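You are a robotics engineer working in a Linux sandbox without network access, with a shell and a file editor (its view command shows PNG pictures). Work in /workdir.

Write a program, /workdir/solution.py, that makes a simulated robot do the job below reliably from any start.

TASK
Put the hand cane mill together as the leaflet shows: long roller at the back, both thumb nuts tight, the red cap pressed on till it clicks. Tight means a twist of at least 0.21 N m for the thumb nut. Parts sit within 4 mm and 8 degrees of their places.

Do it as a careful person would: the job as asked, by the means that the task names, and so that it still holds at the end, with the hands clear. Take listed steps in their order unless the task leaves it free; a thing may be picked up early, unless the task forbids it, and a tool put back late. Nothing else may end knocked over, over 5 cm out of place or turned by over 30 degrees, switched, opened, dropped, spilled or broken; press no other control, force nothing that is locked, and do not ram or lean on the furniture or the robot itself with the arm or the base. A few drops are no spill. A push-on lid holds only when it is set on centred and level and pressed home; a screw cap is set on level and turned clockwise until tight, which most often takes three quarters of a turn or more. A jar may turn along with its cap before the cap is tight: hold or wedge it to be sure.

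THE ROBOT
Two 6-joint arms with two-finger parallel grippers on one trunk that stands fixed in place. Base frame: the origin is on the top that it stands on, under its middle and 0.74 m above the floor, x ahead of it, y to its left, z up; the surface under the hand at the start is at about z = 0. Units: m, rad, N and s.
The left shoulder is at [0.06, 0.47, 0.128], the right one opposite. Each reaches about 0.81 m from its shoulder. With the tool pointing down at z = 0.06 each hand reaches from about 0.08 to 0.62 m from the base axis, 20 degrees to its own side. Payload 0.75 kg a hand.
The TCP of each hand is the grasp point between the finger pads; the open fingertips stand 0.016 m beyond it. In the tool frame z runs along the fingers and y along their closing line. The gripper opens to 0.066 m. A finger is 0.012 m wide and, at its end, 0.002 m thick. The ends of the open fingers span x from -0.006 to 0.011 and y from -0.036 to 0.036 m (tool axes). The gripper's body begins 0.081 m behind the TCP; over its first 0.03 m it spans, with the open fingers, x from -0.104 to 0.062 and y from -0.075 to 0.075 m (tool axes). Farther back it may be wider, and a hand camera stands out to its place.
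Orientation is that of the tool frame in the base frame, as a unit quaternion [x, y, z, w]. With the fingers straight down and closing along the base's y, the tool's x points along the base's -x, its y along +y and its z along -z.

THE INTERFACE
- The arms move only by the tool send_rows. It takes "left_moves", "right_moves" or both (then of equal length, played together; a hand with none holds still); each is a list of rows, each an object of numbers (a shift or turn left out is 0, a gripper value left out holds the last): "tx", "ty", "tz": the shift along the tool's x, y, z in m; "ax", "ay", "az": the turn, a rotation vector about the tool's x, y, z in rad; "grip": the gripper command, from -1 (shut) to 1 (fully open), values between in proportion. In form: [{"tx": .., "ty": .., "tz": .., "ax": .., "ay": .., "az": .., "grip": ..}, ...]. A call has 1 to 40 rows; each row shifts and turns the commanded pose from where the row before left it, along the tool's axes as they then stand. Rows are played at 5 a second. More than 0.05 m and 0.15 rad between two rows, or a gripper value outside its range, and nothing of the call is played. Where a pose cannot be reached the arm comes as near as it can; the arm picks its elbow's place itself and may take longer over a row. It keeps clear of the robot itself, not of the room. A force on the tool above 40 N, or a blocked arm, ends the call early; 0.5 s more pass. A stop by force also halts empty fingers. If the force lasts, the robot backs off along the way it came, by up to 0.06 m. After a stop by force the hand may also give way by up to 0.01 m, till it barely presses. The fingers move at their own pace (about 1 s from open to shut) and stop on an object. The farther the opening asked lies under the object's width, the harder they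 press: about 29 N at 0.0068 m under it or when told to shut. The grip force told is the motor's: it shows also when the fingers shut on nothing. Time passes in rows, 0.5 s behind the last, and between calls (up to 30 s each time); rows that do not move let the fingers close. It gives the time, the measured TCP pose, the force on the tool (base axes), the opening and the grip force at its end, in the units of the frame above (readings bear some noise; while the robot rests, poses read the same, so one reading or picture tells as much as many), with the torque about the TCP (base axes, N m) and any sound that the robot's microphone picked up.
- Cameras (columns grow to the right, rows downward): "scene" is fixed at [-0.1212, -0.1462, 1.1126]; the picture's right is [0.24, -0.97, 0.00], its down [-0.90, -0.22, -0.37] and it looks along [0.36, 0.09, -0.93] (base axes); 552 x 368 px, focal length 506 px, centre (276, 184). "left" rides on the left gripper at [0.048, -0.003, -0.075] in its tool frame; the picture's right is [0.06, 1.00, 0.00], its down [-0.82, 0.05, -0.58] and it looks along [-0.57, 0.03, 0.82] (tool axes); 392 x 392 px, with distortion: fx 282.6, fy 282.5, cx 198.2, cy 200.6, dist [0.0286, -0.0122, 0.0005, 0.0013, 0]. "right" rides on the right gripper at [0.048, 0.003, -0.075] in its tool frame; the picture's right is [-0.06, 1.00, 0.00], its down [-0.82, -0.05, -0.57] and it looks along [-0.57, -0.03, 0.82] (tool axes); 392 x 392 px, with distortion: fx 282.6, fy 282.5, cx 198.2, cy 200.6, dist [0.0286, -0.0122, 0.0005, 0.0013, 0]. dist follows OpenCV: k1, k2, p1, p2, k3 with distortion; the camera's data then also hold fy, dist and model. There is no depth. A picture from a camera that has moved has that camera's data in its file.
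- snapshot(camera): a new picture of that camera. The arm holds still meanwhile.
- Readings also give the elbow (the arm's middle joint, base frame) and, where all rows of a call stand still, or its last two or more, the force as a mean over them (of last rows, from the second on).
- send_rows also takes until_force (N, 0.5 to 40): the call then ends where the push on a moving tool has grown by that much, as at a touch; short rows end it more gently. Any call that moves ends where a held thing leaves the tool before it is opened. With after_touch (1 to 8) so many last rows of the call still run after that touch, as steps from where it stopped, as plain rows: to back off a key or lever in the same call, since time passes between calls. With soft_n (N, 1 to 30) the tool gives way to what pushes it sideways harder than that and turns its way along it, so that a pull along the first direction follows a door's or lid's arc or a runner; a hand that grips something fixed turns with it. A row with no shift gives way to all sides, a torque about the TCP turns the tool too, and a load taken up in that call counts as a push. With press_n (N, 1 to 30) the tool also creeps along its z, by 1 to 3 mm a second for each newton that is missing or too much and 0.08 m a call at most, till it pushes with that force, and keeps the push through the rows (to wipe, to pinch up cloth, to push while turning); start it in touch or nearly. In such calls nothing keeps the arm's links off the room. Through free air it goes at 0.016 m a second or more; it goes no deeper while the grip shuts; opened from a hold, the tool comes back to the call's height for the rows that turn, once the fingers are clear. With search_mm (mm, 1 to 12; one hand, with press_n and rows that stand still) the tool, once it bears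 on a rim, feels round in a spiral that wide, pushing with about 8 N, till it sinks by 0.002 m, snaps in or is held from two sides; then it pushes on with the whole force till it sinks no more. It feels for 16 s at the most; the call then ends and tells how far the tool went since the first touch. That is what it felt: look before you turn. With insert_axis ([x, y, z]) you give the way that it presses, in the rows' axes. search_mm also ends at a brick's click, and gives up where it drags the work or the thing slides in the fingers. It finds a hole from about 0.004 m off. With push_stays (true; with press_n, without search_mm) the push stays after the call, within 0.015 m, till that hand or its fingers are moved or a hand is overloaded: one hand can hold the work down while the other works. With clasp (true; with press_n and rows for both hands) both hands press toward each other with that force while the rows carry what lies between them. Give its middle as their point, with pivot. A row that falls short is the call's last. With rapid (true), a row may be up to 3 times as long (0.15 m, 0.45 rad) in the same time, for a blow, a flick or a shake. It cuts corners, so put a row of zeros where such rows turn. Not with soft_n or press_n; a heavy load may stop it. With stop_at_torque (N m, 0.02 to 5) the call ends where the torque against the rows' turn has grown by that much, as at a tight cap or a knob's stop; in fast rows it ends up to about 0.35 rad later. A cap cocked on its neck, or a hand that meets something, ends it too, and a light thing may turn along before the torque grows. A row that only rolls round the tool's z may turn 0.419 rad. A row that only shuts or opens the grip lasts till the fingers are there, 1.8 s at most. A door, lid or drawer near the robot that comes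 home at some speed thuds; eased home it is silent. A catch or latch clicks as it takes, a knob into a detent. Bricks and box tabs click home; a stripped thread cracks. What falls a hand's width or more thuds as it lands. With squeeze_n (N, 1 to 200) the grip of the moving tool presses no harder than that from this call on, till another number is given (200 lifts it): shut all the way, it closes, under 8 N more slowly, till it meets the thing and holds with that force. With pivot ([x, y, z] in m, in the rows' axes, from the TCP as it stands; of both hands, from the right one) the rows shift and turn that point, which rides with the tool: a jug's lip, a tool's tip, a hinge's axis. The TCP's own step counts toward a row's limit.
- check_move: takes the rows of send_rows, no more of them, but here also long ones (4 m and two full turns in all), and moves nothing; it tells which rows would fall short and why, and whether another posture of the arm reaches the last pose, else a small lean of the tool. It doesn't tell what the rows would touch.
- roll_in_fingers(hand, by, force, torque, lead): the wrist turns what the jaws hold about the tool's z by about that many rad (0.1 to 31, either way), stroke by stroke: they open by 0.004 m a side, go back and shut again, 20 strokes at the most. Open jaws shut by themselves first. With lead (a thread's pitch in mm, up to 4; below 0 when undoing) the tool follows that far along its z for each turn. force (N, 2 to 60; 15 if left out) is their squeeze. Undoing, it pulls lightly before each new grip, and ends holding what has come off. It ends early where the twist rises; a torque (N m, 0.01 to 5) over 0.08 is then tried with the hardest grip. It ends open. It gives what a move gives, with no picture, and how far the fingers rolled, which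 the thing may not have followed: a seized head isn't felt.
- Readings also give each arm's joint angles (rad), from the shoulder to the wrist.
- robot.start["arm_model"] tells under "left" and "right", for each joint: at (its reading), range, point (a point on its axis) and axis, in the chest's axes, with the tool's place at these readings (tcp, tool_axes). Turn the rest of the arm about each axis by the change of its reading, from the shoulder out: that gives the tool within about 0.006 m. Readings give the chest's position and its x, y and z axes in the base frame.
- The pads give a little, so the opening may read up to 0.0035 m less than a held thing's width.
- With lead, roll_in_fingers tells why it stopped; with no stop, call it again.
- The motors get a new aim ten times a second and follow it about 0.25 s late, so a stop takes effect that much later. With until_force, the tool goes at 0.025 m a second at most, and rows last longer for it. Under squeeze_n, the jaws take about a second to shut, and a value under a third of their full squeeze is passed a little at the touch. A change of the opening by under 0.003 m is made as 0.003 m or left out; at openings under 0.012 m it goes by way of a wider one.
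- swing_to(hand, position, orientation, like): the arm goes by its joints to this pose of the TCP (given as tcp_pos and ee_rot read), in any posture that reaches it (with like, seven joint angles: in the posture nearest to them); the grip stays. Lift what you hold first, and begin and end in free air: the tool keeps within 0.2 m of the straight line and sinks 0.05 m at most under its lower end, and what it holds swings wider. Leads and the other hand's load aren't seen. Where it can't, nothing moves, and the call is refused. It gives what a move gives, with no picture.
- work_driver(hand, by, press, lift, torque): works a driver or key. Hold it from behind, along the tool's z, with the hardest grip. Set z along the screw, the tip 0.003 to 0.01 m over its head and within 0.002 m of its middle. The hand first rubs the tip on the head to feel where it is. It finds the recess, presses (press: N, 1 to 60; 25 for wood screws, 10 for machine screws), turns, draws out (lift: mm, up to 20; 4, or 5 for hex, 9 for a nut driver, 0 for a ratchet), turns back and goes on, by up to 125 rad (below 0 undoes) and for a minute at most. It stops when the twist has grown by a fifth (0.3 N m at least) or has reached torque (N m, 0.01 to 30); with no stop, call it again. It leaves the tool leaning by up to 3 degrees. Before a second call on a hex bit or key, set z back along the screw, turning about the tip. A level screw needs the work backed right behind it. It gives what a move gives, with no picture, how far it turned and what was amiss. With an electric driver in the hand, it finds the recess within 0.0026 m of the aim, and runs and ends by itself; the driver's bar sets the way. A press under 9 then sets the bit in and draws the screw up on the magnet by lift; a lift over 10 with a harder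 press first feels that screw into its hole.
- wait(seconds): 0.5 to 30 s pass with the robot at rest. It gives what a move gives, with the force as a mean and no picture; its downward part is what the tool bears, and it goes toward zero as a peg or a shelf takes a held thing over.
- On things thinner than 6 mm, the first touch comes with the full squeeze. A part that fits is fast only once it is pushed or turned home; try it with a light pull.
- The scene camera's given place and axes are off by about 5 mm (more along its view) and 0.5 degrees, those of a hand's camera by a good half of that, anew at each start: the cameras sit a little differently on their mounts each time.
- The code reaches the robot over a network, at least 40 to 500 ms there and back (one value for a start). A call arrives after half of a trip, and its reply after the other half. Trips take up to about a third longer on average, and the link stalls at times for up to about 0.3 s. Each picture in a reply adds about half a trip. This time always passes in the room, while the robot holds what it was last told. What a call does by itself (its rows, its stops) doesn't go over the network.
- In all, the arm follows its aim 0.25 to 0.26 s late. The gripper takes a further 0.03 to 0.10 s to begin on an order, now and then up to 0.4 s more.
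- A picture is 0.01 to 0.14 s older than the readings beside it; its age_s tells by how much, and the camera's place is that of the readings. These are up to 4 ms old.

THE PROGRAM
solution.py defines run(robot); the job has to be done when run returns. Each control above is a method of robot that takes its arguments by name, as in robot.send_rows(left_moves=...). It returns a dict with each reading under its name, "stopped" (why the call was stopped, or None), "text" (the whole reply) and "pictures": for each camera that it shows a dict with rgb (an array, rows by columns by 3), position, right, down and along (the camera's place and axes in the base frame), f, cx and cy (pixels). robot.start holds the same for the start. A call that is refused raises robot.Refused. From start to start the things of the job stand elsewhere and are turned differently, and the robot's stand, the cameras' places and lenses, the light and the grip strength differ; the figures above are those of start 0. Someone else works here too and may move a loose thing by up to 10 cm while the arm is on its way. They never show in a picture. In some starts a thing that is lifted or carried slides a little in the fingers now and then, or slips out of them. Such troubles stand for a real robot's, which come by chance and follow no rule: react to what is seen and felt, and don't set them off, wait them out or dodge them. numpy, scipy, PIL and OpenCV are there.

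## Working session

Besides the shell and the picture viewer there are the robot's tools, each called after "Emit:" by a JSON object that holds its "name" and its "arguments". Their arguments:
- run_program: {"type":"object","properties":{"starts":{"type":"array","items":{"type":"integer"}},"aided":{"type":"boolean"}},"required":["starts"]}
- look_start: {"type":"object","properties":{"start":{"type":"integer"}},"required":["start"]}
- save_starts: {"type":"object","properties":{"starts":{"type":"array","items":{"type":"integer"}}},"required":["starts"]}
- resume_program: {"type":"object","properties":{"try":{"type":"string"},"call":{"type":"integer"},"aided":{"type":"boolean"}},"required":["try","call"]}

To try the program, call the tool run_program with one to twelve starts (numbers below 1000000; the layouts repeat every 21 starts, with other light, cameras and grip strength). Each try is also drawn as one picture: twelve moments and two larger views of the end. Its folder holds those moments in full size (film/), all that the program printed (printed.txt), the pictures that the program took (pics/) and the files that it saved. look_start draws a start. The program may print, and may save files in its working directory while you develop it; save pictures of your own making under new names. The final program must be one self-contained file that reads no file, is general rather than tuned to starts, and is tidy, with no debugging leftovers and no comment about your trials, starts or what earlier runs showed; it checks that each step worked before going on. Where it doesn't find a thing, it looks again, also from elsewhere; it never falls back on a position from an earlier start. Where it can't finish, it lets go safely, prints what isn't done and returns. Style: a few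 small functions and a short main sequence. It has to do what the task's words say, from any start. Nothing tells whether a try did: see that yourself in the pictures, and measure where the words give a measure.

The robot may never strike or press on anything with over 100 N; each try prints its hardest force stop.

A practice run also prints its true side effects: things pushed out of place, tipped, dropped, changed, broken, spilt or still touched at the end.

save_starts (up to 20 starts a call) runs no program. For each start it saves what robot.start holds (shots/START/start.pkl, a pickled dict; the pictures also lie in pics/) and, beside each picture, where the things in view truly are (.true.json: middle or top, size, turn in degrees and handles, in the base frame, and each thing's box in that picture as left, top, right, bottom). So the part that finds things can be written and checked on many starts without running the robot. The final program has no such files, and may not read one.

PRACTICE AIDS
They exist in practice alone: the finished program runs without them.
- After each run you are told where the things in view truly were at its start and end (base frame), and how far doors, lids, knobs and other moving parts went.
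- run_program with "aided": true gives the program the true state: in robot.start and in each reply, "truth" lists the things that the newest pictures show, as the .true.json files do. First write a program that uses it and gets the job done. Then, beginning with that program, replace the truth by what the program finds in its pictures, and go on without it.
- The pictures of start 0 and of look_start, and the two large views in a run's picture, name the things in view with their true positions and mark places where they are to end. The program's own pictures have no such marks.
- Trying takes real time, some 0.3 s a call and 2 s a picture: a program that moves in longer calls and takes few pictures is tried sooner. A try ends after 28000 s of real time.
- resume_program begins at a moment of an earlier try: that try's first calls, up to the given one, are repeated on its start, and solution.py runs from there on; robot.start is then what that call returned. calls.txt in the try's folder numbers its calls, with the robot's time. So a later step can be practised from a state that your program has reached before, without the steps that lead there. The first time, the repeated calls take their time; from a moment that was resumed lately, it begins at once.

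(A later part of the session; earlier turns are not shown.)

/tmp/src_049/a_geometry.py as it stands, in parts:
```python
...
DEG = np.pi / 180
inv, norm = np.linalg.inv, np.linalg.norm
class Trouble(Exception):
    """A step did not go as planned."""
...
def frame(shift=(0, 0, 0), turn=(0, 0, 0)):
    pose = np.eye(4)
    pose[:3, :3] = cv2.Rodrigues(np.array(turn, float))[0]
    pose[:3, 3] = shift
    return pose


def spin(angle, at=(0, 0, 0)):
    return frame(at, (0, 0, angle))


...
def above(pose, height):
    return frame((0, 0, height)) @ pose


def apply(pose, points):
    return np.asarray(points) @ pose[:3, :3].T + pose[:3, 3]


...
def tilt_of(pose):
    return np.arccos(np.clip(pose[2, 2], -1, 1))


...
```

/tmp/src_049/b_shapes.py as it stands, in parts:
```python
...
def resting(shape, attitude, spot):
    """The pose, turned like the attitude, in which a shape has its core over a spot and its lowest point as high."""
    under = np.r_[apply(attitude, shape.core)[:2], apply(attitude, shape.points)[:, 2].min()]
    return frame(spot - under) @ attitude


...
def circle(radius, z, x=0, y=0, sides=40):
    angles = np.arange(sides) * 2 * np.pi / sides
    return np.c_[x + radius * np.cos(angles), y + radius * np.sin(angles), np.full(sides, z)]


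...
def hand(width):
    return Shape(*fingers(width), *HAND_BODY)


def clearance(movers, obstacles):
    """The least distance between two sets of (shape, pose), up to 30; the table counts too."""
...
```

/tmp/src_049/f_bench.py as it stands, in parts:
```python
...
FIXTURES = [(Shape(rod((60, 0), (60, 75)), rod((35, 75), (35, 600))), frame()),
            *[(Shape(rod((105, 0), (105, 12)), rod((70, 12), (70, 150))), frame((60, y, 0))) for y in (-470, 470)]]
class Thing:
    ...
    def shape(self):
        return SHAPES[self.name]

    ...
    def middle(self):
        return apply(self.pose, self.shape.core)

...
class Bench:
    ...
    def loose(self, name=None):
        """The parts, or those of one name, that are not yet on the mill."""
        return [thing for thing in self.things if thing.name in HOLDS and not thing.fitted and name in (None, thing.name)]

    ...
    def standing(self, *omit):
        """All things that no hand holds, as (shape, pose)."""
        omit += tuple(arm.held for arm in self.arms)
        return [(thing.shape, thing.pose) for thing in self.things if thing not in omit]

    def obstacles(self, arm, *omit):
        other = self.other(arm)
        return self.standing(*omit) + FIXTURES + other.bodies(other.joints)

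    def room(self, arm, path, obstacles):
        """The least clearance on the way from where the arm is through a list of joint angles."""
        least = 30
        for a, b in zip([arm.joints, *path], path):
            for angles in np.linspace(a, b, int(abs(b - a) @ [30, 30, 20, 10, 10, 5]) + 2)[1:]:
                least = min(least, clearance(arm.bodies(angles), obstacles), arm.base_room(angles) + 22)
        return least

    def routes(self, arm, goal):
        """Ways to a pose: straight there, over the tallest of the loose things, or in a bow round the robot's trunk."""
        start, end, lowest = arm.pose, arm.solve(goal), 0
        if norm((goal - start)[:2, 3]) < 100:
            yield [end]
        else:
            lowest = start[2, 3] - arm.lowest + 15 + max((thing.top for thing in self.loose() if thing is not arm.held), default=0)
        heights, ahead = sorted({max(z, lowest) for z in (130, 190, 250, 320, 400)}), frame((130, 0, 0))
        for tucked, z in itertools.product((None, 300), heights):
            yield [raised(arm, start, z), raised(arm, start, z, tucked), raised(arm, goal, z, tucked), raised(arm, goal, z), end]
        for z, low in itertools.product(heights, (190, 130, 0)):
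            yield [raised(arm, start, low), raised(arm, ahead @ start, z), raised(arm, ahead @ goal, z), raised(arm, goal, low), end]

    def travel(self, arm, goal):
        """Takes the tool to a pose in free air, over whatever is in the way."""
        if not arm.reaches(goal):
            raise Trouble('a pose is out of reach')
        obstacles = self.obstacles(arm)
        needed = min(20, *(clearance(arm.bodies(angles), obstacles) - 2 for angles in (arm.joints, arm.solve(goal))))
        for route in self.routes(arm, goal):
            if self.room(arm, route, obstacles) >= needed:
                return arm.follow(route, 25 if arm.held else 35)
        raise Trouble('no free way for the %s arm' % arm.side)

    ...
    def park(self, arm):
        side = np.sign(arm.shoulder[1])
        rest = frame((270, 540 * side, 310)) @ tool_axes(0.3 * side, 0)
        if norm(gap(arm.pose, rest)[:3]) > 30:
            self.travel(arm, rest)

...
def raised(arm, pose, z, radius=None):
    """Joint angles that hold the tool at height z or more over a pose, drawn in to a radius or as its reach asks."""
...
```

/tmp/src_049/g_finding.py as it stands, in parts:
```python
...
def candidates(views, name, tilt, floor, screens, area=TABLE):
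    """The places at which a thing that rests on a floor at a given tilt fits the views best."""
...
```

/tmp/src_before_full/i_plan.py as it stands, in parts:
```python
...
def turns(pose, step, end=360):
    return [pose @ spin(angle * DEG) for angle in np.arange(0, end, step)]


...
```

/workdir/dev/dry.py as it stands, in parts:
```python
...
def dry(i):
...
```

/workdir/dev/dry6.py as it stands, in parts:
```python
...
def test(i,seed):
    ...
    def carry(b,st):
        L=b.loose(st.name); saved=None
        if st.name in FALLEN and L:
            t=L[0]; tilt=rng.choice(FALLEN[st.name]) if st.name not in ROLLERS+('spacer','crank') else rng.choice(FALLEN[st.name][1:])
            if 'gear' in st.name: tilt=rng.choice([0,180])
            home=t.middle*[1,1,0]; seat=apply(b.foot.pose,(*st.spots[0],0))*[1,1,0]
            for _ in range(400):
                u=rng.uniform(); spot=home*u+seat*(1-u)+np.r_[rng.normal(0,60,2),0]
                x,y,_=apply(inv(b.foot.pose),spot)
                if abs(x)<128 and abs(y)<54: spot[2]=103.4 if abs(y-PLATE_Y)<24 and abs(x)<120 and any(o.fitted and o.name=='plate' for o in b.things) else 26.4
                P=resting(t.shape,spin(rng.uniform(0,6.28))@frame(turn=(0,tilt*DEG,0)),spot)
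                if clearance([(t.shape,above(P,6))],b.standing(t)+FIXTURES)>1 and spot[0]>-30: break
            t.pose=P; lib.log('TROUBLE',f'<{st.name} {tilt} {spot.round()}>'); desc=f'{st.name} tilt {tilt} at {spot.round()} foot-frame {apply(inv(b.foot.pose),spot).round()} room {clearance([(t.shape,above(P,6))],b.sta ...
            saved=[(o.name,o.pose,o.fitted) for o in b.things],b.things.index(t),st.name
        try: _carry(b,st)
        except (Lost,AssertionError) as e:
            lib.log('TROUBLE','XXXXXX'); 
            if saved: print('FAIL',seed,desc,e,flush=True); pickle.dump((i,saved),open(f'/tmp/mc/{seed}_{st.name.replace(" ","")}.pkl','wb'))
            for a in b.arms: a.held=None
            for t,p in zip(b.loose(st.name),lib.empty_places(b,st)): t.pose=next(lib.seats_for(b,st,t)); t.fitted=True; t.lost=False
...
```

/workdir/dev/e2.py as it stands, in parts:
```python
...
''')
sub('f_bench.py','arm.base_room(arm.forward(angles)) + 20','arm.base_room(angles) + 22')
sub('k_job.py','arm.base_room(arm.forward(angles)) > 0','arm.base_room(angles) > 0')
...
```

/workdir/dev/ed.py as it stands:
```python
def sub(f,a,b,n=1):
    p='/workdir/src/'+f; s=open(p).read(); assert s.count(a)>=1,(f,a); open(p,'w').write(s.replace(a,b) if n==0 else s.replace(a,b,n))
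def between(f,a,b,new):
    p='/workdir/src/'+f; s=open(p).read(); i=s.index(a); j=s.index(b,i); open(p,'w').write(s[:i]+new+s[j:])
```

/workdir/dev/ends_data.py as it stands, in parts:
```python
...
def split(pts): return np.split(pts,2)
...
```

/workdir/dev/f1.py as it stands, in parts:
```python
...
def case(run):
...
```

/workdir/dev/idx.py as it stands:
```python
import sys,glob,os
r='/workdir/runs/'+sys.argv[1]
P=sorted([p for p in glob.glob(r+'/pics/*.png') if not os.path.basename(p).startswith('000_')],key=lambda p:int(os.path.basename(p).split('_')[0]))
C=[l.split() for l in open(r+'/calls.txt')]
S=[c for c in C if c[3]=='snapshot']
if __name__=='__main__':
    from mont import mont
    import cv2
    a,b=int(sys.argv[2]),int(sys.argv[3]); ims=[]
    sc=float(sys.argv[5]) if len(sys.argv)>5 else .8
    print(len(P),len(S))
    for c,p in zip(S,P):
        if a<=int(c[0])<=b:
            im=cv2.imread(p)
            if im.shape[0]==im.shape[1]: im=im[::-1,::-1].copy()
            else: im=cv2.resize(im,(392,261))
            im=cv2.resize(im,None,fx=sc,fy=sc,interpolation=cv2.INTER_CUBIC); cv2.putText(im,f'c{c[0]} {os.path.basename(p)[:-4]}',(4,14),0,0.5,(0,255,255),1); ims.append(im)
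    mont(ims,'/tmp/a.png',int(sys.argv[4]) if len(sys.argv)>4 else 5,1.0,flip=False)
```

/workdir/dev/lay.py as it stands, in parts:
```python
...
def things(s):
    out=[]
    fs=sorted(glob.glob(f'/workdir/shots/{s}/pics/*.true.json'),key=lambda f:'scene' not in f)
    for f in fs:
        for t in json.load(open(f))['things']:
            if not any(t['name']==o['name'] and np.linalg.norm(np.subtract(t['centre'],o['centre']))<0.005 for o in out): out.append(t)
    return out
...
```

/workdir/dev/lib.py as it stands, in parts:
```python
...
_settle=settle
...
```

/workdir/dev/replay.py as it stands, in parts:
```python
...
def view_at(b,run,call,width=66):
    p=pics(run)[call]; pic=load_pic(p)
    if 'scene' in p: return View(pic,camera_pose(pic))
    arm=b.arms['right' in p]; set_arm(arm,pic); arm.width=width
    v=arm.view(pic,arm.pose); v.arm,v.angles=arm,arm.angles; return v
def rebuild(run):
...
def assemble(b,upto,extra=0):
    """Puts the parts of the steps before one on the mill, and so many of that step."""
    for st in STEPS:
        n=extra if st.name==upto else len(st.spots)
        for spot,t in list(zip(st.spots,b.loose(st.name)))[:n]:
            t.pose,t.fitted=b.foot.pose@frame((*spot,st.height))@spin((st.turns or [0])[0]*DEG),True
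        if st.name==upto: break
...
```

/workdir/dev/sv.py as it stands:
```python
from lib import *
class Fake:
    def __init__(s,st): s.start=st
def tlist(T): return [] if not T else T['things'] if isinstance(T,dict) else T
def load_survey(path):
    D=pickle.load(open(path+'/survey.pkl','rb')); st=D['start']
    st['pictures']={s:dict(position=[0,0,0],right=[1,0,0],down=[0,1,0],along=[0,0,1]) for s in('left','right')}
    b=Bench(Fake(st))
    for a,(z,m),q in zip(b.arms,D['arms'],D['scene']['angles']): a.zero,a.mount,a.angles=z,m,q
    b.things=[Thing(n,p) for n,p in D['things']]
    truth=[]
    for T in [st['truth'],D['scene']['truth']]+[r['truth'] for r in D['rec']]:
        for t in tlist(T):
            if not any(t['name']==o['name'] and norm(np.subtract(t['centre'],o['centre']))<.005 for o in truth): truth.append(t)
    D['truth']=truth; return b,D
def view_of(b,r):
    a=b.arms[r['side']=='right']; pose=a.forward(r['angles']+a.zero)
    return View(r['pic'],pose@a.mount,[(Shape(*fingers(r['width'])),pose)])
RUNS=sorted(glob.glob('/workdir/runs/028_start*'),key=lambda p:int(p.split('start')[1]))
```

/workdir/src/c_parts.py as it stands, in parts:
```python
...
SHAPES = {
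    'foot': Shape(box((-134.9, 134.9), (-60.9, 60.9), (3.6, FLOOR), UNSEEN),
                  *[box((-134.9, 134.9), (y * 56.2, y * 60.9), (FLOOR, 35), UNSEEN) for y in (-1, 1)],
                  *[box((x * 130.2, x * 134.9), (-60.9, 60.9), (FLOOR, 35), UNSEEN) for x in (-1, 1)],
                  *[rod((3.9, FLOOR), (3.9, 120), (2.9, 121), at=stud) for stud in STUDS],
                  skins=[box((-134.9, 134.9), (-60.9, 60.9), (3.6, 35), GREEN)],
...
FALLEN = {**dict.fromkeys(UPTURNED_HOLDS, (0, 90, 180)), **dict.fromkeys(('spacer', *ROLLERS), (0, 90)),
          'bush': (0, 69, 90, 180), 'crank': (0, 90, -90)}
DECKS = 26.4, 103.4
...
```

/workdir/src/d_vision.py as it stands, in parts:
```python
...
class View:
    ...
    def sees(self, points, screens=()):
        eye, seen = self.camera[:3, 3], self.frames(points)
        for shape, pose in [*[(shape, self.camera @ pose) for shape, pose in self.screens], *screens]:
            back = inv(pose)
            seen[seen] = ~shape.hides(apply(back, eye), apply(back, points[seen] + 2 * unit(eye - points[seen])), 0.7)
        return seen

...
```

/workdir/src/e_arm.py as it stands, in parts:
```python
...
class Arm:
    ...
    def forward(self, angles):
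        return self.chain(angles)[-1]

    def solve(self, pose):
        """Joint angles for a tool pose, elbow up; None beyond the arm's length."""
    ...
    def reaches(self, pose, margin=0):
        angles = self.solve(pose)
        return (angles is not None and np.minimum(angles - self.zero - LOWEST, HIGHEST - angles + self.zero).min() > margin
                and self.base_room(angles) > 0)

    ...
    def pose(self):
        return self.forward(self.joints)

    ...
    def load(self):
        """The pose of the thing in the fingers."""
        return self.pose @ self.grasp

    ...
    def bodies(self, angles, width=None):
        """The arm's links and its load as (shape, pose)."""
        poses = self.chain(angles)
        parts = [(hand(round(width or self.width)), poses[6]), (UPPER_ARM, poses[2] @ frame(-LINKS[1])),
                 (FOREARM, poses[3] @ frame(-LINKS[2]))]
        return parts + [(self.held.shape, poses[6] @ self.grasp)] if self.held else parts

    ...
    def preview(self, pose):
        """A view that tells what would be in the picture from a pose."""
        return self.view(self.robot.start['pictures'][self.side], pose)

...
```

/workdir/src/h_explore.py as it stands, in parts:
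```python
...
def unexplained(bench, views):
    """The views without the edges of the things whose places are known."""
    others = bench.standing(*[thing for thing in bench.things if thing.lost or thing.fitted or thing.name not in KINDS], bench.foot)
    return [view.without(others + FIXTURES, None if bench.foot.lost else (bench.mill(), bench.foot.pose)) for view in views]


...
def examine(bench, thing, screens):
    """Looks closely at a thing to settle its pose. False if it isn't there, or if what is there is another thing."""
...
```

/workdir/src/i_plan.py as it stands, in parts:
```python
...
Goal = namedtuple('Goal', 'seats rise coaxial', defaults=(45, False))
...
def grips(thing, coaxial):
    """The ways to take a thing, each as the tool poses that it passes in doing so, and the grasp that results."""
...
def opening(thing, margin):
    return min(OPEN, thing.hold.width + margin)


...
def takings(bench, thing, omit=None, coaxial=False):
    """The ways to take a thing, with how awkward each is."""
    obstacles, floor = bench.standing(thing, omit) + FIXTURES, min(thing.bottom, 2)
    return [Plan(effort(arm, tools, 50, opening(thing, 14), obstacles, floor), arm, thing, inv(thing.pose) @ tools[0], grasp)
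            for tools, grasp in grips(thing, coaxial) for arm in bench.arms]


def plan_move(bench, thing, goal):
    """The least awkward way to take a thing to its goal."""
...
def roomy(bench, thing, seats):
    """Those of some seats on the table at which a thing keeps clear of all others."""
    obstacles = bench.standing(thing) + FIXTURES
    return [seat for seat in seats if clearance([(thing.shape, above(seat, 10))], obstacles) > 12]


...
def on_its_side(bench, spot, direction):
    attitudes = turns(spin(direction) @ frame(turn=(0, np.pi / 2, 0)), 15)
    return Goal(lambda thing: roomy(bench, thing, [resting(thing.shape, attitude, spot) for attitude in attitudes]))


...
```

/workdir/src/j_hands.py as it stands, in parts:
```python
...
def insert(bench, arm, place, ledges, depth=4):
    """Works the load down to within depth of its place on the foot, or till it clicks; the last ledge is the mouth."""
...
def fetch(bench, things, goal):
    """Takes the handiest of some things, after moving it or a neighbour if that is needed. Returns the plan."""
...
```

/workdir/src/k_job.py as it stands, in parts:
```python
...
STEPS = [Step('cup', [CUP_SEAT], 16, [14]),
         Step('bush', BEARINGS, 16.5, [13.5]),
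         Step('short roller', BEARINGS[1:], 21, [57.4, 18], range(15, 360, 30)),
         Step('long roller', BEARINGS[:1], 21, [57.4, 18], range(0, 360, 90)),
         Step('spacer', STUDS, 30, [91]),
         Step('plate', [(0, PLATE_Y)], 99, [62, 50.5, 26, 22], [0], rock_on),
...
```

```bash
cd /workdir/dev; cat /tmp/mc_a.txt /tmp/mc_b.txt | grep ^start | sed 's/\[TROUBLE </\n   </g' | cut -c1-330
```

```text
start0 
   <cup 180 [259. 133.   0.]>] [SHIFT cup] cu:l12/135 cu:r17/45 
   <bush 90 [252.  32.   0.]>] bu:r12/12 bu:l14/12 [SHIFT bush] bu:l15/36 bu:r12/12 
   <short roller 90 [384. -40.   0.]>] sh:r7/12 sh:l8/24 
   <long roller 90 [349.  24.   0.]>] [SHIFT long roller] lo:l8/12 lo:r4/0 
   <spacer 90 [280. 217.   0.]>] sp:r6/0 sp:l14/45 pl:r8/0 
   <nut 90 [ 132. -362.    0.]>] nu:r7/0 R5.5 [SHIFT nut] nu:r19/41 nu:l9/0 R5.5 
   <drive gear 180 [ 263. -167.  103.]>] [SHIFT drive gear] dr:l15/135 dr:r14/50 
   <gear 180 [ 459. -104.    0.]>] ge:r8/0 [SHIFT gear] ge:l12/135 ge:r18/45 
   <crank 90 [ 453. -240.    0.]>] cr:r18/36 
   <cap 180 [239. 367.   0.]>] [SHIFT cap] ca:l14/135 ca:r17/50 P0/0.6s 111
start1 
   <cup 90 [ 98. -30.   0.]>] [SHIFT cup] cu:r11/110 [SHIFT cup] cu:l14/54 cu:r8/0 
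   <bush 90 [187.  39.   0.]>] bu:r10/0 bu:r12/12 [TROUBLE no way to take the bush to its place] [TROUBLE no way to take the bush to its place] [TROUBLE XXXXXX] 
   <short roller 90 [431. 447.   0.]>] sh:l7/24 sh:l11/36 
   <long roller 90 [458. 204.   0.]>] lo:l10/36 
   <spacer 90 [135. 267.   0.]>] sp:l7/12 [SHIFT spacer] sp:l13/45 sp:r6/0 pl:r8/0 
   <nut 180 [230. -37. 103.]>] [TROUBLE no way to take the nut to its place] [TROUBLE no way to take the nut to its place] [TROUBLE XXXXXX] 
   <drive gear 180 [ 255. -336.    0.]>] [SHIFT drive gear] dr:r13/135 dr:l14/54 
   <gear 180 [376. -92.   0.]>] [SHIFT gear] ge:r14/135 ge:l17/50 FAILED 'NoneType' object has no attribute 'middle' 143
start3 
   <cup 180 [116. -74.  26.]>] [SHIFT cup] cu:l14/135 cu:r16/45 
   <bush 69 [227. 139.   0.]>] bu:l9/0 bu:l9/0 bu:l16/45 
   <short roller 90 [385.  -5.   0.]>] sh:l9/24 [SHIFT spacer] sp:l3/0 sh:l7/24 
   <long roller 90 [309.  78.   0.]>] lo:l6/12 
   <spacer 90 [532. 321.   0.]>] sp:l4/0 [SHIFT spacer] sp:l12/36 sp:r4/0 pl:r8/0 
   <nut 90 [236. -86.   0.]>] nu:r7/0 R5.5 [SHIFT nut] nu:r12/90 [SHIFT nut] nu:l14/45 nu:l7/0 R5.5 
   <drive gear 0 [252.  13.   0.]>] dr:r7/0 
   <gear 0 [ 275. -350.    0.]>] ge:r8/0 ge:r8/0 
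   <crank 90 [ 249. -196.    0.]>] cr:l19/36 
   <cap 180 [269. 119.   0.]>] [SHIFT cap] ca:l14/135 ca:r17/45 [TROUBLE no free way for the right arm] ca:l11/12 P0/0.8s 107
start5 
   <cup 180 [227.  54.  26.]>] [SHIFT cup] cu:l14/135 cu:r17/54 
   <bush 0 [220. -13.  26.]>] bu:l10/0 bu:l9/0 bu:l13/12 
   <short roller 90 [375.  40.   0.]>] sh:l2/0 sh:l5/12 
   <long roller 90 [420.  84.   0.]>] lo:l7/12 
   <spacer 90 [242. 190.   0.]>] sp:l4/0 [SHIFT spacer] sp:l13/45 sp:r6/0 pl:r8/0 
   <nut 0 [288. -77.   0.]>] nu:r7/0 R5.5 [SHIFT nut] nu:r10/12 nu:l8/0 R5.5 
   <drive gear 0 [331. -85.   0.]>] dr:r5/0 
   <gear 180 [ 284. -333.    0.]>] ge:r12/12 [SHIFT gear] ge:r12/144 ge:l16/50 
   <crank 90 [ 275. -425.    0.]>] [SHIFT crank] cr:r13/45 cr:r9/0 
   <cap 180 [276. 254.   0.]>] [SHIFT cap] ca:l20/144 ca:r18/36 [TROUBLE no free way for the right arm] ca:r18/36 [TROUBLE no free way for the right arm] ca:r18/36 [TROUBLE no free way for the right arm] ca:r18/36 [TROUBLE no free way for the right arm] ca:r18/36 [TROUBLE no free way for the right arm] ca:r18/36 [TROUBLE no free
start19 
   <cup 180 [ 72. 123.   0.]>] [SHIFT cup] cu:r13/135 cu:l16/54 
   <bush 180 [301. -75.   0.]>] bu:l9/0 bu:l10/0 [SHIFT bush] bu:r14/135 bu:l19/54 
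   <short roller 90 [233. 323.   0.]>] sh:l2/0 sh:l3/0 
   <long roller 90 [431.  97.   0.]>] [TROUBLE no way to take the long roller to its place] [TROUBLE no way to take the long roller to its place] [TROUBLE XXXXXX] 
   <spacer 90 [343.  56.   0.]>] sp:l4/0 sp:l15/45 pl:r15/36 
   <nut 0 [ 248. -197.    0.]>] nu:r7/0 R5.5 [SHIFT nut] nu:r6/0 nu:l7/0 R5.5 
   <drive gear 0 [ 234. -440.    0.]>] dr:r12/36 
   <gear 0 [ 328. -275.    0.]>] ge:l12/12 ge:r13/24 
   <crank 90 [ 228. -193.    0.]>] cr:r14/45 
   <cap 0 [257. 187.  26.]>] [TROUBLE no way to take the cap to its place] [TROUBLE no way to take the cap to its place] [TROUBLE XXXXXX] 106
start20 
   <cup 0 [221. -41.  26.]>] cu:r8/0 
   <bush 0 [129.  38.   0.]>] bu:r9/0 bu:r10/0 bu:r11/0 
   <short roller 90 [295. -31.   0.]>] sh:r6/12 sh:l7/24 
   <long roller 90 [349. 110.   0.]>] lo:l11/36 
   <spacer 90 [ 303. -122.    0.]>] sp:r6/12 sp:r15/45 pl:r8/0 
   <nut 90 [ 237. -329.    0.]>] nu:r13/0 R5.5 [SHIFT nut] nu:r13/45 nu:r7/0 R5.5 
   <drive gear 0 [106. -44.   0.]>] dr:r8/0 
   <gear 0 [ 313. -335.    0.]>] ge:r8/0 ge:r8/0 
   <crank 90 [ 143. -611.    0.]>] [TROUBLE no way to take the crank to its place] [TROUBLE no way to take the crank to its place] [TROUBLE XXXXXX] 
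   <cap 180 [231. 146.   0.]>] [SHIFT cap] ca:r13/135 ca:l17/45 P0/0.6s 42
start0 
   <cup 90 [342. 177.   0.]>] [SHIFT cup] cu:l11/110 cu:l17/41 
   <bush 69 [216.  61.   0.]>] bu:r12/12 bu:l14/12 bu:l19/24 
   <short roller 90 [412. -12.   0.]>] sh:l8/24 sh:r9/24 
   <long roller 90 [284. 192.   0.]>] lo:l12/36 
   <spacer 90 [174.  63.   0.]>] sp:r6/0 sp:l14/45 pl:r8/0 
   <nut 180 [ 166. -397.    0.]>] nu:r7/0 R5.5 [SHIFT nut] nu:r23/144 [SHIFT nut] nu:l13/45 nu:r7/0 R5.5 
   <drive gear 180 [ 221. -531.    0.]>] [SHIFT drive gear] dr:r19/135 dr:l20/54 
   <gear 0 [ 432. -130.    0.]>] ge:r8/0 ge:r8/0 
   <crank -90 [ 406. -264.    0.]>] cr:r15/45 
   <cap 180 [330. 361.   0.]>] [SHIFT cap] ca:l14/135 ca:r17/50 P0/0.6s 62
start1 
   <cup 180 [147.  36.   0.]>] [SHIFT cup] cu:l15/135 cu:r17/54 
   <bush 180 [211. 132.   0.]>] bu:r10/0 bu:r12/12 [SHIFT bush] bu:l15/144 bu:l20/54 
   <short roller 90 [360.  76.   0.]>] sh:l8/24 sh:l11/36 
   <long roller 90 [476. 194.   0.]>] lo:l15/24 
   <spacer 90 [170. 355.   0.]>] sp:l7/12 [SHIFT spacer] sp:l14/54 sp:r6/0 pl:r8/0 
   <nut 0 [236. -21. 103.]>] nu:r11/0 R5.5 nu:r7/0 R5.5 
   <drive gear 0 [ 209. -313.    0.]>] dr:r5/0 
   <gear 180 [  63. -130.    0.]>] [SHIFT gear] ge:r14/144 [SHIFT gear] ge:l14/45 ge:r10/0 FAILED 'NoneType' object has no attribute 'middle' 113
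start3 
   <cup 0 [ 52. -77.   0.]>] cu:r12/0 
   <bush 180 [229.  87.   0.]>] bu:l9/0 bu:l9/0 [SHIFT bush] bu:l14/135 bu:r18/45 
   <short roller 90 [462. -43.   0.]>] sh:r9/24 [SHIFT spacer] sp:l3/0 sh:l3/0 
   <long roller 90 [305. 153.   0.]>] lo:l10/12 
   <spacer 90 [385. 428.   0.]>] sp:l4/0 [SHIFT spacer] sp:l12/45 sp:r4/0 pl:r8/0 
   <nut 180 [ 245. -192.    0.]>] nu:r7/0 R5.5 [SHIFT nut] nu:r13/144 [SHIFT nut] nu:l14/45 nu:l7/0 R5.5 
   <drive gear 180 [267. -42.   0.]>] [SHIFT drive gear] dr:r12/135 dr:l14/41 
   <gear 0 [ 155. -241.    0.]>] ge:r8/0 ge:r10/12 
   <crank -90 [ 307. -270.    0.]>] cr:r14/45 
   <cap 180 [110.  48.  26.]>] [TROUBLE no way to take the cap to its place] [TROUBLE no way to take the cap to its place] [TROUBLE XXXXXX] 199
```

```bash
cd /workdir/dev; export OMP_NUM_THREADS=1 OPENBLAS_NUM_THREADS=1; ls /tmp/mc; cat > dry7.py <<'EOF'
"""replays one failed case of dry6"""
import dry
from dry import *
import traceback
_carry=lib.carry_out
def load_case(name,f):
    i,(T,k,step)=pickle.load(open(f'/tmp/mc/{name}.pkl','rb'))
    def carry(b,st):
        if st.name!=step: return
        b.things=[Thing(n,p) for n,p,_ in T]
        for t,(_,_,fit) in zip(b.things,T): t.fitted=fit
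        for a in b.arms: b.park(a)
        f(b,st,b.things[k])
    def again(b,t):
        t.n=getattr(t,'n',0)+1; assert t.n<2,'no way'; t.lost=False
    lib.carry_out=carry; lib.look_again=again; lib.print=lambda *a:None
    try: dry(i)
    except AssertionError as e: print(name,'FAIL',e)
if __name__=='__main__':
    for n in sys.argv[1:]: load_case(n,lambda b,st,t:_carry(b,st))
EOF
cat > /tmp/t.py <<'EOF'
import sys; sys.path.insert(0,'/workdir/dev')
from dry7 import *
def f(b,st,t):
    _tr=Bench.travel
    def travel(s,arm,goal):
        try: _tr(s,arm,goal)
        except Trouble as e:
            obs=s.obstacles(arm); print(e,[x.name for x in traceback.extract_stack()[-4:-1]],'from',arm.pose[:3,3],arm.joints,'to',goal[:3,3],arm.solve(goal),'ends',[round(clearance(arm.bodies(a),obs),1) for a in (arm.joints,arm.solve(goal))])
            for r in s.routes(arm,goal):
                print('   ',[round(s.room(arm,r[:k+1],obs),1) for k in range(len(r))],[arm.forward(a)[:3,3].round().tolist() for a in r])
            print([(o.name,o.middle.round()) for o in b.things if o.name in('foot','crank','leaflet')])
            raise SystemExit
    Bench.travel=travel
    _carry=dry7._carry; _carry(b,st)
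import dry7
load_case('3_cap',f)
EOF
python3 /tmp/t.py
```

```text
10_cap.pkl
10_longroller.pkl
11_crank.pkl
14_cap.pkl
1_bush.pkl
1_nut.pkl
3_cap.pkl
no free way for the right arm ['fetch', 'take', 'approach'] from [ 270.3 -539.2  310.9] [-0.32 -0.42  1.7   0.    1.86 -0.02] to [360.    -9.7   69.14] [ 0.78  0.46  1.77  1.37  0.62 -1.86] ends [30, np.float64(8.0)]
    [30, 30, np.float64(-9.0), np.float64(-9.0), np.float64(-9.6)] [[270.0, -539.0, 311.0], [270.0, -539.0, 311.0], [360.0, -10.0, 130.0], [360.0, -10.0, 130.0], [360.0, -10.0, 69.0]]
    [30, 30, np.float64(0.7), np.float64(0.7), np.float64(-9.7)] [[270.0, -539.0, 311.0], [270.0, -539.0, 311.0], [360.0, -10.0, 190.0], [360.0, -10.0, 190.0], [360.0, -10.0, 69.0]]
    [30, 30, 30, 30, np.float64(-9.1)] [[270.0, -539.0, 311.0], [270.0, -539.0, 311.0], [360.0, -10.0, 250.0], [360.0, -10.0, 250.0], [360.0, -10.0, 69.0]]
    [30, 30, 30, 30, np.float64(-8.2)] [[270.0, -539.0, 320.0], [270.0, -539.0, 320.0], [360.0, -10.0, 320.0], [360.0, -10.0, 320.0], [360.0, -10.0, 69.0]]
    [30, 30, 30, 30, np.float64(-7.2)] [[345.0, -564.0, 400.0], [345.0, -564.0, 400.0], [360.0, -10.0, 400.0], [360.0, -10.0, 400.0], [360.0, -10.0, 69.0]]
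    [30, 30, 30, np.float64(-9.1), np.float64(-9.6)] [[270.0, -539.0, 311.0], [270.0, -539.0, 311.0], [224.0, -219.0, 130.0], [360.0, -10.0, 130.0], [360.0, -10.0, 69.0]]
    [30, 30, 30, np.float64(0.7), np.float64(-9.7)] [[270.0, -539.0, 311.0], [270.0, -539.0, 311.0], [224.0, -219.0, 190.0], [360.0, -10.0, 190.0], [360.0, -10.0, 69.0]]
    [30, 30, 30, 30, np.float64(-9.1)] [[270.0, -539.0, 311.0], [270.0, -539.0, 311.0], [224.0, -219.0, 250.0], [360.0, -10.0, 250.0], [360.0, -10.0, 69.0]]
    [30, 30, 30, 30, np.float64(-8.2)] [[270.0, -539.0, 320.0], [270.0, -539.0, 320.0], [224.0, -219.0, 320.0], [360.0, -10.0, 320.0], [360.0, -10.0, 69.0]]
    [30, 30, 30, 30, np.float64(-7.2)] [[345.0, -564.0, 400.0], [345.0, -564.0, 400.0], [224.0, -219.0, 400.0], [360.0, -10.0, 400.0], [360.0, -10.0, 69.0]]
    [30, 30, 30, np.float64(0.7), np.float64(-9.7)] [[270.0, -539.0, 311.0], [400.0, -539.0, 311.0], [490.0, -10.0, 130.0], [360.0, -10.0, 190.0], [360.0, -10.0, 69.0]]
    [30, 30, 30, np.float64(-9.0), np.float64(-9.6)] [[270.0, -539.0, 311.0], [400.0, -539.0, 311.0], [490.0, -10.0, 130.0], [360.0, -10.0, 130.0], [360.0, -10.0, 69.0]]
    [30, 30, 30, np.float64(2.2), np.float64(2.2)] [[270.0, -539.0, 311.0], [400.0, -539.0, 311.0], [490.0, -10.0, 130.0], [360.0, -10.0, 69.0], [360.0, -10.0, 69.0]]
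    [30, 30, 30, np.float64(0.7), np.float64(-9.7)] [[270.0, -539.0, 311.0], [400.0, -539.0, 311.0], [490.0, -10.0, 190.0], [360.0, -10.0, 190.0], [360.0, -10.0, 69.0]]
    [30, 30, 30, np.float64(-9.0), np.float64(-9.6)] [[270.0, -539.0, 311.0], [400.0, -539.0, 311.0], [490.0, -10.0, 190.0], [360.0, -10.0, 130.0], [360.0, -10.0, 69.0]]
    [30, 30, 30, np.float64(0.3), np.float64(0.3)] [[270.0, -539.0, 311.0], [400.0, -539.0, 311.0], [490.0, -10.0, 190.0], [360.0, -10.0, 69.0], [360.0, -10.0, 69.0]]
    [30, 30, 30, np.float64(0.7), np.float64(-9.7)] [[270.0, -539.0, 311.0], [400.0, -539.0, 311.0], [490.0, -10.0, 250.0], [360.0, -10.0, 190.0], [360.0, -10.0, 69.0]]
    [30, 30, 30, np.float64(-9.0), np.float64(-9.6)] [[270.0, -539.0, 311.0], [400.0, -539.0, 311.0], [490.0, -10.0, 250.0], [360.0, -10.0, 130.0], [360.0, -10.0, 69.0]]
    [30, 30, 30, np.float64(-1.0), np.float64(-1.0)] [[270.0, -539.0, 311.0], [400.0, -539.0, 311.0], [490.0, -10.0, 250.0], [360.0, -10.0, 69.0], [360.0, -10.0, 69.0]]
    [30, 30, 30, np.float64(0.7), np.float64(-9.7)] [[270.0, -539.0, 311.0], [400.0, -539.0, 320.0], [480.0, -21.0, 320.0], [360.0, -10.0, 190.0], [360.0, -10.0, 69.0]]
    [30, 30, 30, np.float64(-9.0), np.float64(-9.6)] [[270.0, -539.0, 311.0], [400.0, -539.0, 320.0], [480.0, -21.0, 320.0], [360.0, -10.0, 130.0], [360.0, -10.0, 69.0]]
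    [30, 30, 30, np.float64(-2.2), np.float64(-2.2)] [[270.0, -539.0, 311.0], [400.0, -539.0, 320.0], [480.0, -21.0, 320.0], [360.0, -10.0, 69.0], [360.0, -10.0, 69.0]]
    [30, 30, 30, np.float64(0.7), np.float64(-9.7)] [[270.0, -539.0, 311.0], [354.0, -530.0, 400.0], [439.0, -65.0, 400.0], [360.0, -10.0, 190.0], [360.0, -10.0, 69.0]]
    [30, 30, 30, np.float64(-9.0), np.float64(-9.6)] [[270.0, -539.0, 311.0], [354.0, -530.0, 400.0], [439.0, -65.0, 400.0], [360.0, -10.0, 130.0], [360.0, -10.0, 69.0]]
    [30, 30, 30, np.float64(-3.5), np.float64(-3.5)] [[270.0, -539.0, 311.0], [354.0, -530.0, 400.0], [439.0, -65.0, 400.0], [360.0, -10.0, 69.0], [360.0, -10.0, 69.0]]
[('leaflet', array([618.,   6., 138.])), ('foot', array([206.,  -6.,  17.])), ('crank', array([268., -27., 137.]))]
```

```bash
cd /workdir/dev; export OMP_NUM_THREADS=1 OPENBLAS_NUM_THREADS=1; cat > /tmp/e4.py <<'EOF'
import sys; sys.path.insert(0,'/workdir/dev')
from ed import *
sub('f_bench.py','''        """Ways to a pose: straight there, over the tallest of the loose things, or in a bow round the robot's trunk."""''',
'''        """Ways to a pose: straight there, over the loose things, in a bow round the robot's trunk, or with a step aside."""''')
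sub('f_bench.py','''raised(arm, goal, low), end]
''','''raised(arm, goal, low), end]
        for z, aside in itertools.product(heights[-3:], map(frame, circle(60, 0, sides=6))):
            yield [raised(arm, start, z), raised(arm, aside @ goal, z), raised(arm, aside @ goal, 0), end]
            yield [raised(arm, aside @ start, 0), raised(arm, aside @ start, z), raised(arm, goal, z), end]
''')
sub('f_bench.py','''        raise Trouble('no free way for the %s arm' % arm.side)''','''        arm.mishaps.append(goal)
        raise Trouble('no free way for the %s arm' % arm.side)''')
EOF
python3 /tmp/e4.py; python3 dry7.py 3_cap; cat > /tmp/t.py <<'EOF'
import sys; sys.path.insert(0,'/workdir/dev')
from dry7 import *
def f(b,st,t):
    print('=====',t.name,t.middle.round(),'axis',t.pose[:3,2].round(2),'near',[(o.name,round(clearance([(t.shape,above(t.pose,3))],[(o.shape,o.pose)]))) for o in b.things if o is not t and clearance([(t.shape,above(t.pose,25))],[(o.shape,o.pose)])<28])
    obs=b.standing(t)+FIXTURES
    for margin in (14,8):
      R=[]
      for tools,grasp in grips(t,False):
        for arm in b.arms:
            w=opening(t,margin); work=tools[0]; poses=[*tools,above(tools[-1],50)]
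            if work[2,2]>-.53: continue
            if apply(work,hand(w).points)[:,2].min()<min(t.bottom,2)-2: R.append(('floor',0)); continue
            if not all(arm.reaches(p,.08) for p in poses): R.append(('reach',0)); continue
            R.append(('room',min(clearance(arm.bodies(arm.solve(p),w)[:3],obs) for p in poses),arm.side,round(180-tilt_of(grasp)/DEG)))
      print(margin,{k:sum(r[0]==k for r in R) for k in('floor','reach','room')},[(round(float(r[1]),1),*r[2:]) for r in sorted([r for r in R if r[0]=='room'],key=lambda r:-r[1])[:6]])
for n in '10_cap 10_longroller 11_crank 14_cap 1_bush 1_nut'.split(): load_case(n,f)
EOF
python3 /tmp/t.py | grep -v ^start
```

```text
start5 [SHIFT cap] ca:l20/144 ca:r18/36 P0/0.7s 27
===== cap [257. 187.  35.] axis [0. 0. 1.] near [('foot', -1), ('bush', 20), ('short roller', 14)]
14 {'floor': 0, 'reach': 206, 'room': 178} [(0.6, 'left', 36), (0.6, 'left', 36), (0.6, 'left', 36), (0.6, 'left', 36), (0.5, 'left', 24), (0.5, 'left', 24)]
8 {'floor': 0, 'reach': 206, 'room': 178} [(0.6, 'left', 36), (0.6, 'left', 36), (0.6, 'left', 36), (0.6, 'left', 36), (0.6, 'left', 36), (0.6, 'left', 36)]
===== long roller [431.  97.  22.] axis [-0.07  1.    0.  ] near [('rack', 1)]
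14 {'floor': 0, 'reach': 25, 'room': 7} [(-4.6, 'left', 12), (-4.7, 'left', 12), (-5.7, 'left', 24), (-5.9, 'left', 24), (-6.5, 'left', 36), (-6.8, 'left', 36)]
8 {'floor': 0, 'reach': 25, 'room': 7} [(-4.6, 'left', 12), (-4.7, 'left', 12), (-5.7, 'left', 24), (-5.9, 'left', 24), (-6.5, 'left', 36), (-6.8, 'left', 36)]
===== crank [ 143. -611.   14.] axis [-0.62 -0.79  0.  ] near []
14 {'floor': 76, 'reach': 96, 'room': 0} []
8 {'floor': 68, 'reach': 104, 'room': 0} []
===== cap [110.  48.  35.] axis [-0.  0. -1.] near [('foot', -1), ('spacer', 27)]
14 {'floor': 0, 'reach': 82, 'room': 302} [(0.5, 'left', 168), (0.3, 'left', 168), (-0.5, 'left', 135), (-0.6, 'left', 144), (-0.6, 'left', 144), (-0.6, 'left', 156)]
8 {'floor': 0, 'reach': 82, 'room': 302} [(1.4, 'left', 135), (0.9, 'left', 144), (0.7, 'left', 144), (0.5, 'left', 168), (0.3, 'left', 168), (-0.5, 'left', 156)]
===== bush [187.  39.  16.] axis [-0.95 -0.3   0.  ] near [('foot', 1)]
14 {'floor': 114, 'reach': 10, 'room': 96} [(-2.5, 'right', 70), (-2.5, 'left', 70), (-3.2, 'right', 70), (-3.2, 'left', 70), (-6.0, 'right', 70), (-6.0, 'left', 70)]
8 {'floor': 62, 'reach': 22, 'room': 136} [(-1.3, 'right', 70), (-1.3, 'left', 70), (-2.4, 'right', 70), (-2.4, 'left', 70), (-4.1, 'left', 110), (-4.1, 'left', 110)]
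===== nut [230. -37. 108.] axis [ 0. -0. -1.] near [('foot', 13), ('plate', -1), ('short roller', 10)]
14 {'floor': 0, 'reach': 127, 'room': 257} [(-1.4, 'right', 144), (-1.4, 'right', 144), (-1.4, 'left', 144), (-1.4, 'right', 144), (-1.4, 'left', 144), (-1.4, 'left', 144)]
8 {'floor': 0, 'reach': 127, 'room': 257} [(-1.4, 'right', 144), (-1.4, 'left', 144), (-1.4, 'right', 144), (-1.4, 'right', 144), (-1.4, 'left', 144), (-1.4, 'left', 144)]
```

```bash
cd /workdir/dev; export OMP_NUM_THREADS=1 OPENBLAS_NUM_THREADS=1
sed -i 's/P=resting(t.shape,spin(rng.uniform(0,6.28))/spot[2]+=(b.foot.pose[2,3]+3.6)*(spot[2]>0); P=resting(t.shape,spin(rng.uniform(0,6.28))/' dry6.py
cat ../runs/050_start92/printed.txt; tail -30 ../runs/050_start92/calls.txt | cut -c1-100; ls /tmp/*.py | head -40
```

```text
Trouble with the spacer: the spacer does not sit in its place.
Trouble with the spacer: the spacer is not where it should be.
Trouble with the crank: the right arm stopped short.
Trouble with the crank: no way to take the crank to its place.
Trouble with the crank: no way to take the crank to its place.
Trouble with the crank: no way to take the crank to its place.
Trouble with the crank: no way to take the crank to its place.
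Trouble with the crank: no way to take the crank to its place.
Trouble with the crank: no way to take the crank to its place.
Trouble with the crank: no way to take the crank to its place.
Trouble with the crank: no way to take the crank to its place.
Trouble with the crank: no way to take the crank to its place.
Trouble with the crank: no way to take the crank to its place.
Stopped: the crank is not in its place. Not done: crank, cap.
1174 2495.4 s send_rows
1175 2495.4 s snapshot
1176 2500.3 s send_rows
1177 2500.4 s snapshot
1178 2505.6 s send_rows
1179 2505.7 s snapshot
1180 2513.8 s send_rows
1181 2513.8 s snapshot
1182 2521.5 s send_rows
1183 2530.1 s send_rows
1184 2530.2 s snapshot
1185 2532.2 s send_rows
1186 2532.3 s snapshot
1187 2534.9 s send_rows
1188 2535.0 s snapshot
1189 2541.6 s send_rows
1190 2541.7 s snapshot
1191 2550.4 s send_rows
1192 2551.6 s send_rows
1193 2551.6 s snapshot
1194 2564.1 s send_rows
1195 2564.2 s snapshot
1196 2569.1 s send_rows
1197 2569.1 s snapshot
1198 2574.4 s send_rows
1199 2574.4 s snapshot
1200 2582.5 s send_rows
1201 2582.6 s snapshot
1202 2595.8 s send_rows
1203 2596.8 s send_rows
/tmp/br.py
/tmp/built.py
/tmp/built_043.py
/tmp/built_047.py
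/tmp/built_049.py
/tmp/dbg7.py
/tmp/e1.py
/tmp/e2.py
/tmp/e3.py
/tmp/e4.py
/tmp/t.py
```

```bash
cd /workdir/dev; export OMP_NUM_THREADS=1 OPENBLAS_NUM_THREADS=1; python3 idx.py 050_start92 1190 1201 3 1.0
```

```text
287 287
```

View /tmp/a.png

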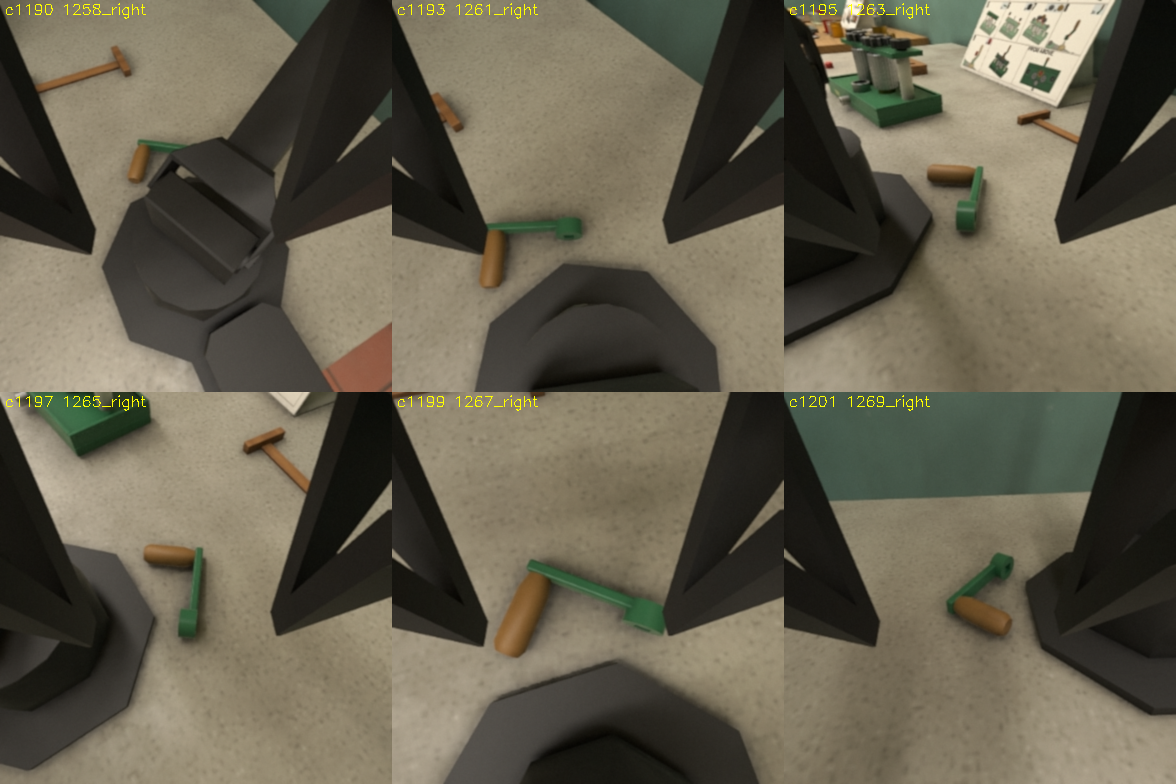

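```bash
cd /workdir/dev; export OMP_NUM_THREADS=1 OPENBLAS_NUM_THREADS=1; cat > /tmp/t.py <<'EOF'
import sys; sys.path.insert(0,'/workdir/dev')
from replay import *
run='050_start92'; b=rebuild(run); assemble(b,'crank'); t=b.loose('crank')[0]; t.lost=True
V=[view_at(b,run,c) for c in (1195,1197,1199,1201)]
scr=b.standing(t)+FIXTURES; scr=[s for s in scr if s[0] is not SHAPES['wall']]
found=[c for tilt in (90,-90) for c in candidates(V,'crank',tilt,0,scr,((0,-650),(300,-350)))]
g=max(found,key=lambda c:c.score); f=lib._settle(V,t.shape,g.thing.pose,scr); t.pose=f.pose; print(g.score,f.quality,t.middle,t.pose[:3,3],t.bottom)
P=sorted(takings(b,t),key=lambda p:p.cost)[:6]; print([(round(p.cost,1),p.arm.side,round(180-tilt_of(p.grasp)/DEG)) for p in P])
st=STEPS[-2]; goal=Goal(partial(seats_for,b,st),st.ledges[0]+15,False)
lib.shift=lambda b,t,g:(lambda p:(print('shift',round(p.cost,1),p.arm.side,p.seat[:3,3],round(tilt_of(p.seat)/DEG)),setattr(t,'pose',p.seat)))(plan_move(b,t,g))
lib.take=lambda b,p,g:print('take',p.cost)
t0=time.time(); lib.fetch(b,[t],goal); print(time.time()-t0)
EOF
python3 /tmp/t.py
```

```text
8.849294146344699 0.6036968815821064 [ 211.81 -508.66   10.13] [ 188.2  -544.69   12.28] -1.9961535447324845
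[(np.float64(5.4), 'right', 130), (np.float64(6.4), 'right', 110), (np.float64(7.7), 'right', 130), (np.float64(9.1), 'right', 110), (np.float64(9.5), 'right', 130), (np.float64(10.1), 'right', 110)]
shift 17.0 right [318.47 -23.25  30.58] 90
shift 13.1 left [120. 100.   0.] 0
take 9.129678830199078
11.954952478408813
```

```bash
cd /workdir/dev; export OMP_NUM_THREADS=1 OPENBLAS_NUM_THREADS=1; cat > /tmp/e5.py <<'EOF'
import sys; sys.path.insert(0,'/workdir/dev')
from ed import *
between('i_plan.py','def on_its_side','def free_spots','''def on_its_side(bench, spot, direction):
    def seats(thing):
        poses = [resting(thing.shape, attitude, spot) for attitude in turns(spin(direction) @ frame(turn=(0, np.pi / 2, 0)), 15)]
        heights = np.array([apply(pose, thing.shape.core)[2] for pose in poses])
        return roomy(bench, thing, itertools.compress(poses, heights < heights.min() + 1))

    return Goal(seats)


''')
EOF
python3 /tmp/e5.py; python3 /tmp/t.py
cat > /tmp/t2.py <<'EOF'
import sys; sys.path.insert(0,'/workdir/dev')
from f1 import *
for run in ('050_start95','050_start89'):
    b,t,V,C,screens,true=case(run); t0=time.time()
    W=unexplained(b,V)
    rests=list(itertools.product(FALLEN.get(t.name,[0]),{0,*DECKS}))
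    found=[c for r in rests for c in candidates(W,t.name,*r,screens,(true-150,true+150))]; print(run,true,round(time.time()-t0))
    for c in sorted(found,key=likelihood,reverse=True)[:6]: print('  cand',round(c.score,1),c.thing.middle,round(tilt_of(c.thing.pose)/DEG))
    t.pose=min(found,key=lambda c:norm(c.thing.middle-true)-5*c.score+50*c.thing.lying).thing.pose
    lib.tour=lambda b,a,g:(print(a.side,[(x[:3,3].round().tolist(),round(float(a.preview(x).sees(t.middle+circle(20,2,sides=12),screens).mean()),2)) for x in g]),C)[1]
    print('examine',lib.examine(b,t,screens),t.middle,round(tilt_of(t.pose)/DEG),round(time.time()-t0)); t.lost=False
    st=[s for s in STEPS if s.name==t.name][0]; goal=Goal(partial(seats_for,b,st),st.ledges[0]+15,t.name=='nut')
    lib.shift=lambda b,t,g:(lambda p:(print('shift',round(p.cost,1),p.arm.side,p.seat[:3,3],round(tilt_of(p.seat)/DEG)),setattr(t,'pose',p.seat)))(plan_move(b,t,g))
    lib.take=lambda b,p,g:print('take',p.cost,p.arm.side,round(180-tilt_of(p.grasp)/DEG))
    lib.fetch(b,[t],goal); print(time.time()-t0)
EOF
python3 /tmp/t2.py
```

```text
8.849294146344699 0.6036968815821064 [ 211.81 -508.66   10.13] [ 188.2  -544.69   12.28] -1.9961535447324845
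[(np.float64(5.4), 'right', 130), (np.float64(6.4), 'right', 110), (np.float64(7.7), 'right', 130), (np.float64(9.1), 'right', 110), (np.float64(9.5), 'right', 130), (np.float64(10.1), 'right', 110)]
shift 14.7 right [ 47.3  -91.89  14.  ] 90
shift 18.6 left [120. 160.   0.] 0
take 10.974846180180768
10.507307767868042
050_start95 [ 302. -193.  115.] 11
  cand 4.2 [ 299.07 -193.51  114.4 ] 0
  cand 3.7 [ 297.83 -194.96  119.3 ] 90
  cand 3.3 [ 297.38 -195.27  119.3 ] 90
  cand 2.8 [ 221.79 -257.68   11.  ] 0
  cand 2.5 [ 297.41 -195.46  119.3 ] 90
  cand 2.5 [ 278.5  -256.98   11.  ] 0
right [([279.0, -361.0, 226.0], 1.0), ([267.0, -233.0, 203.0], 1.0), ([188.0, -321.0, 226.0], 1.0), ([135.0, -236.0, 226.0], 1.0)]
examine True [ 300.78 -192.58  113.19] 3 14
take 9.155112547230512 right 0
13.922202110290527
050_start89 [217. -79.  40.] 17
  cand 7.5 [287.11  -3.65  25.5 ] 90
  cand 7.5 [287.11  -3.65  25.5 ] 90
  cand 7.0 [279.95 -22.16  25.5 ] 90
  cand 6.9 [278.54 -29.77  25.5 ] 90
  cand 6.6 [287.14  -5.49  25.5 ] 90
  cand 6.6 [277.29 -31.63  25.5 ] 90
right [([346.0, -185.0, 150.0], 1.0), ([274.0, -125.0, 108.0], 1.0), ([287.0, -140.0, 215.0], 1.0), ([234.0, -162.0, 92.0], 1.0)]
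examine False [219.2  -78.52  41.26] 159 20Traceback (most recent call last):
  File "/tmp/t2.py", line 15, in <module>
    lib.fetch(b,[t],goal); print(time.time()-t0)
    ~~~~~~~~~^^^^^^^^^^^^
  File "/workdir/src/j_hands.py", line 355, in fetch
    raise Trouble('no way to take the %s to its place' % plan.thing.name)
lib.Trouble: no way to take the gear to its place
```

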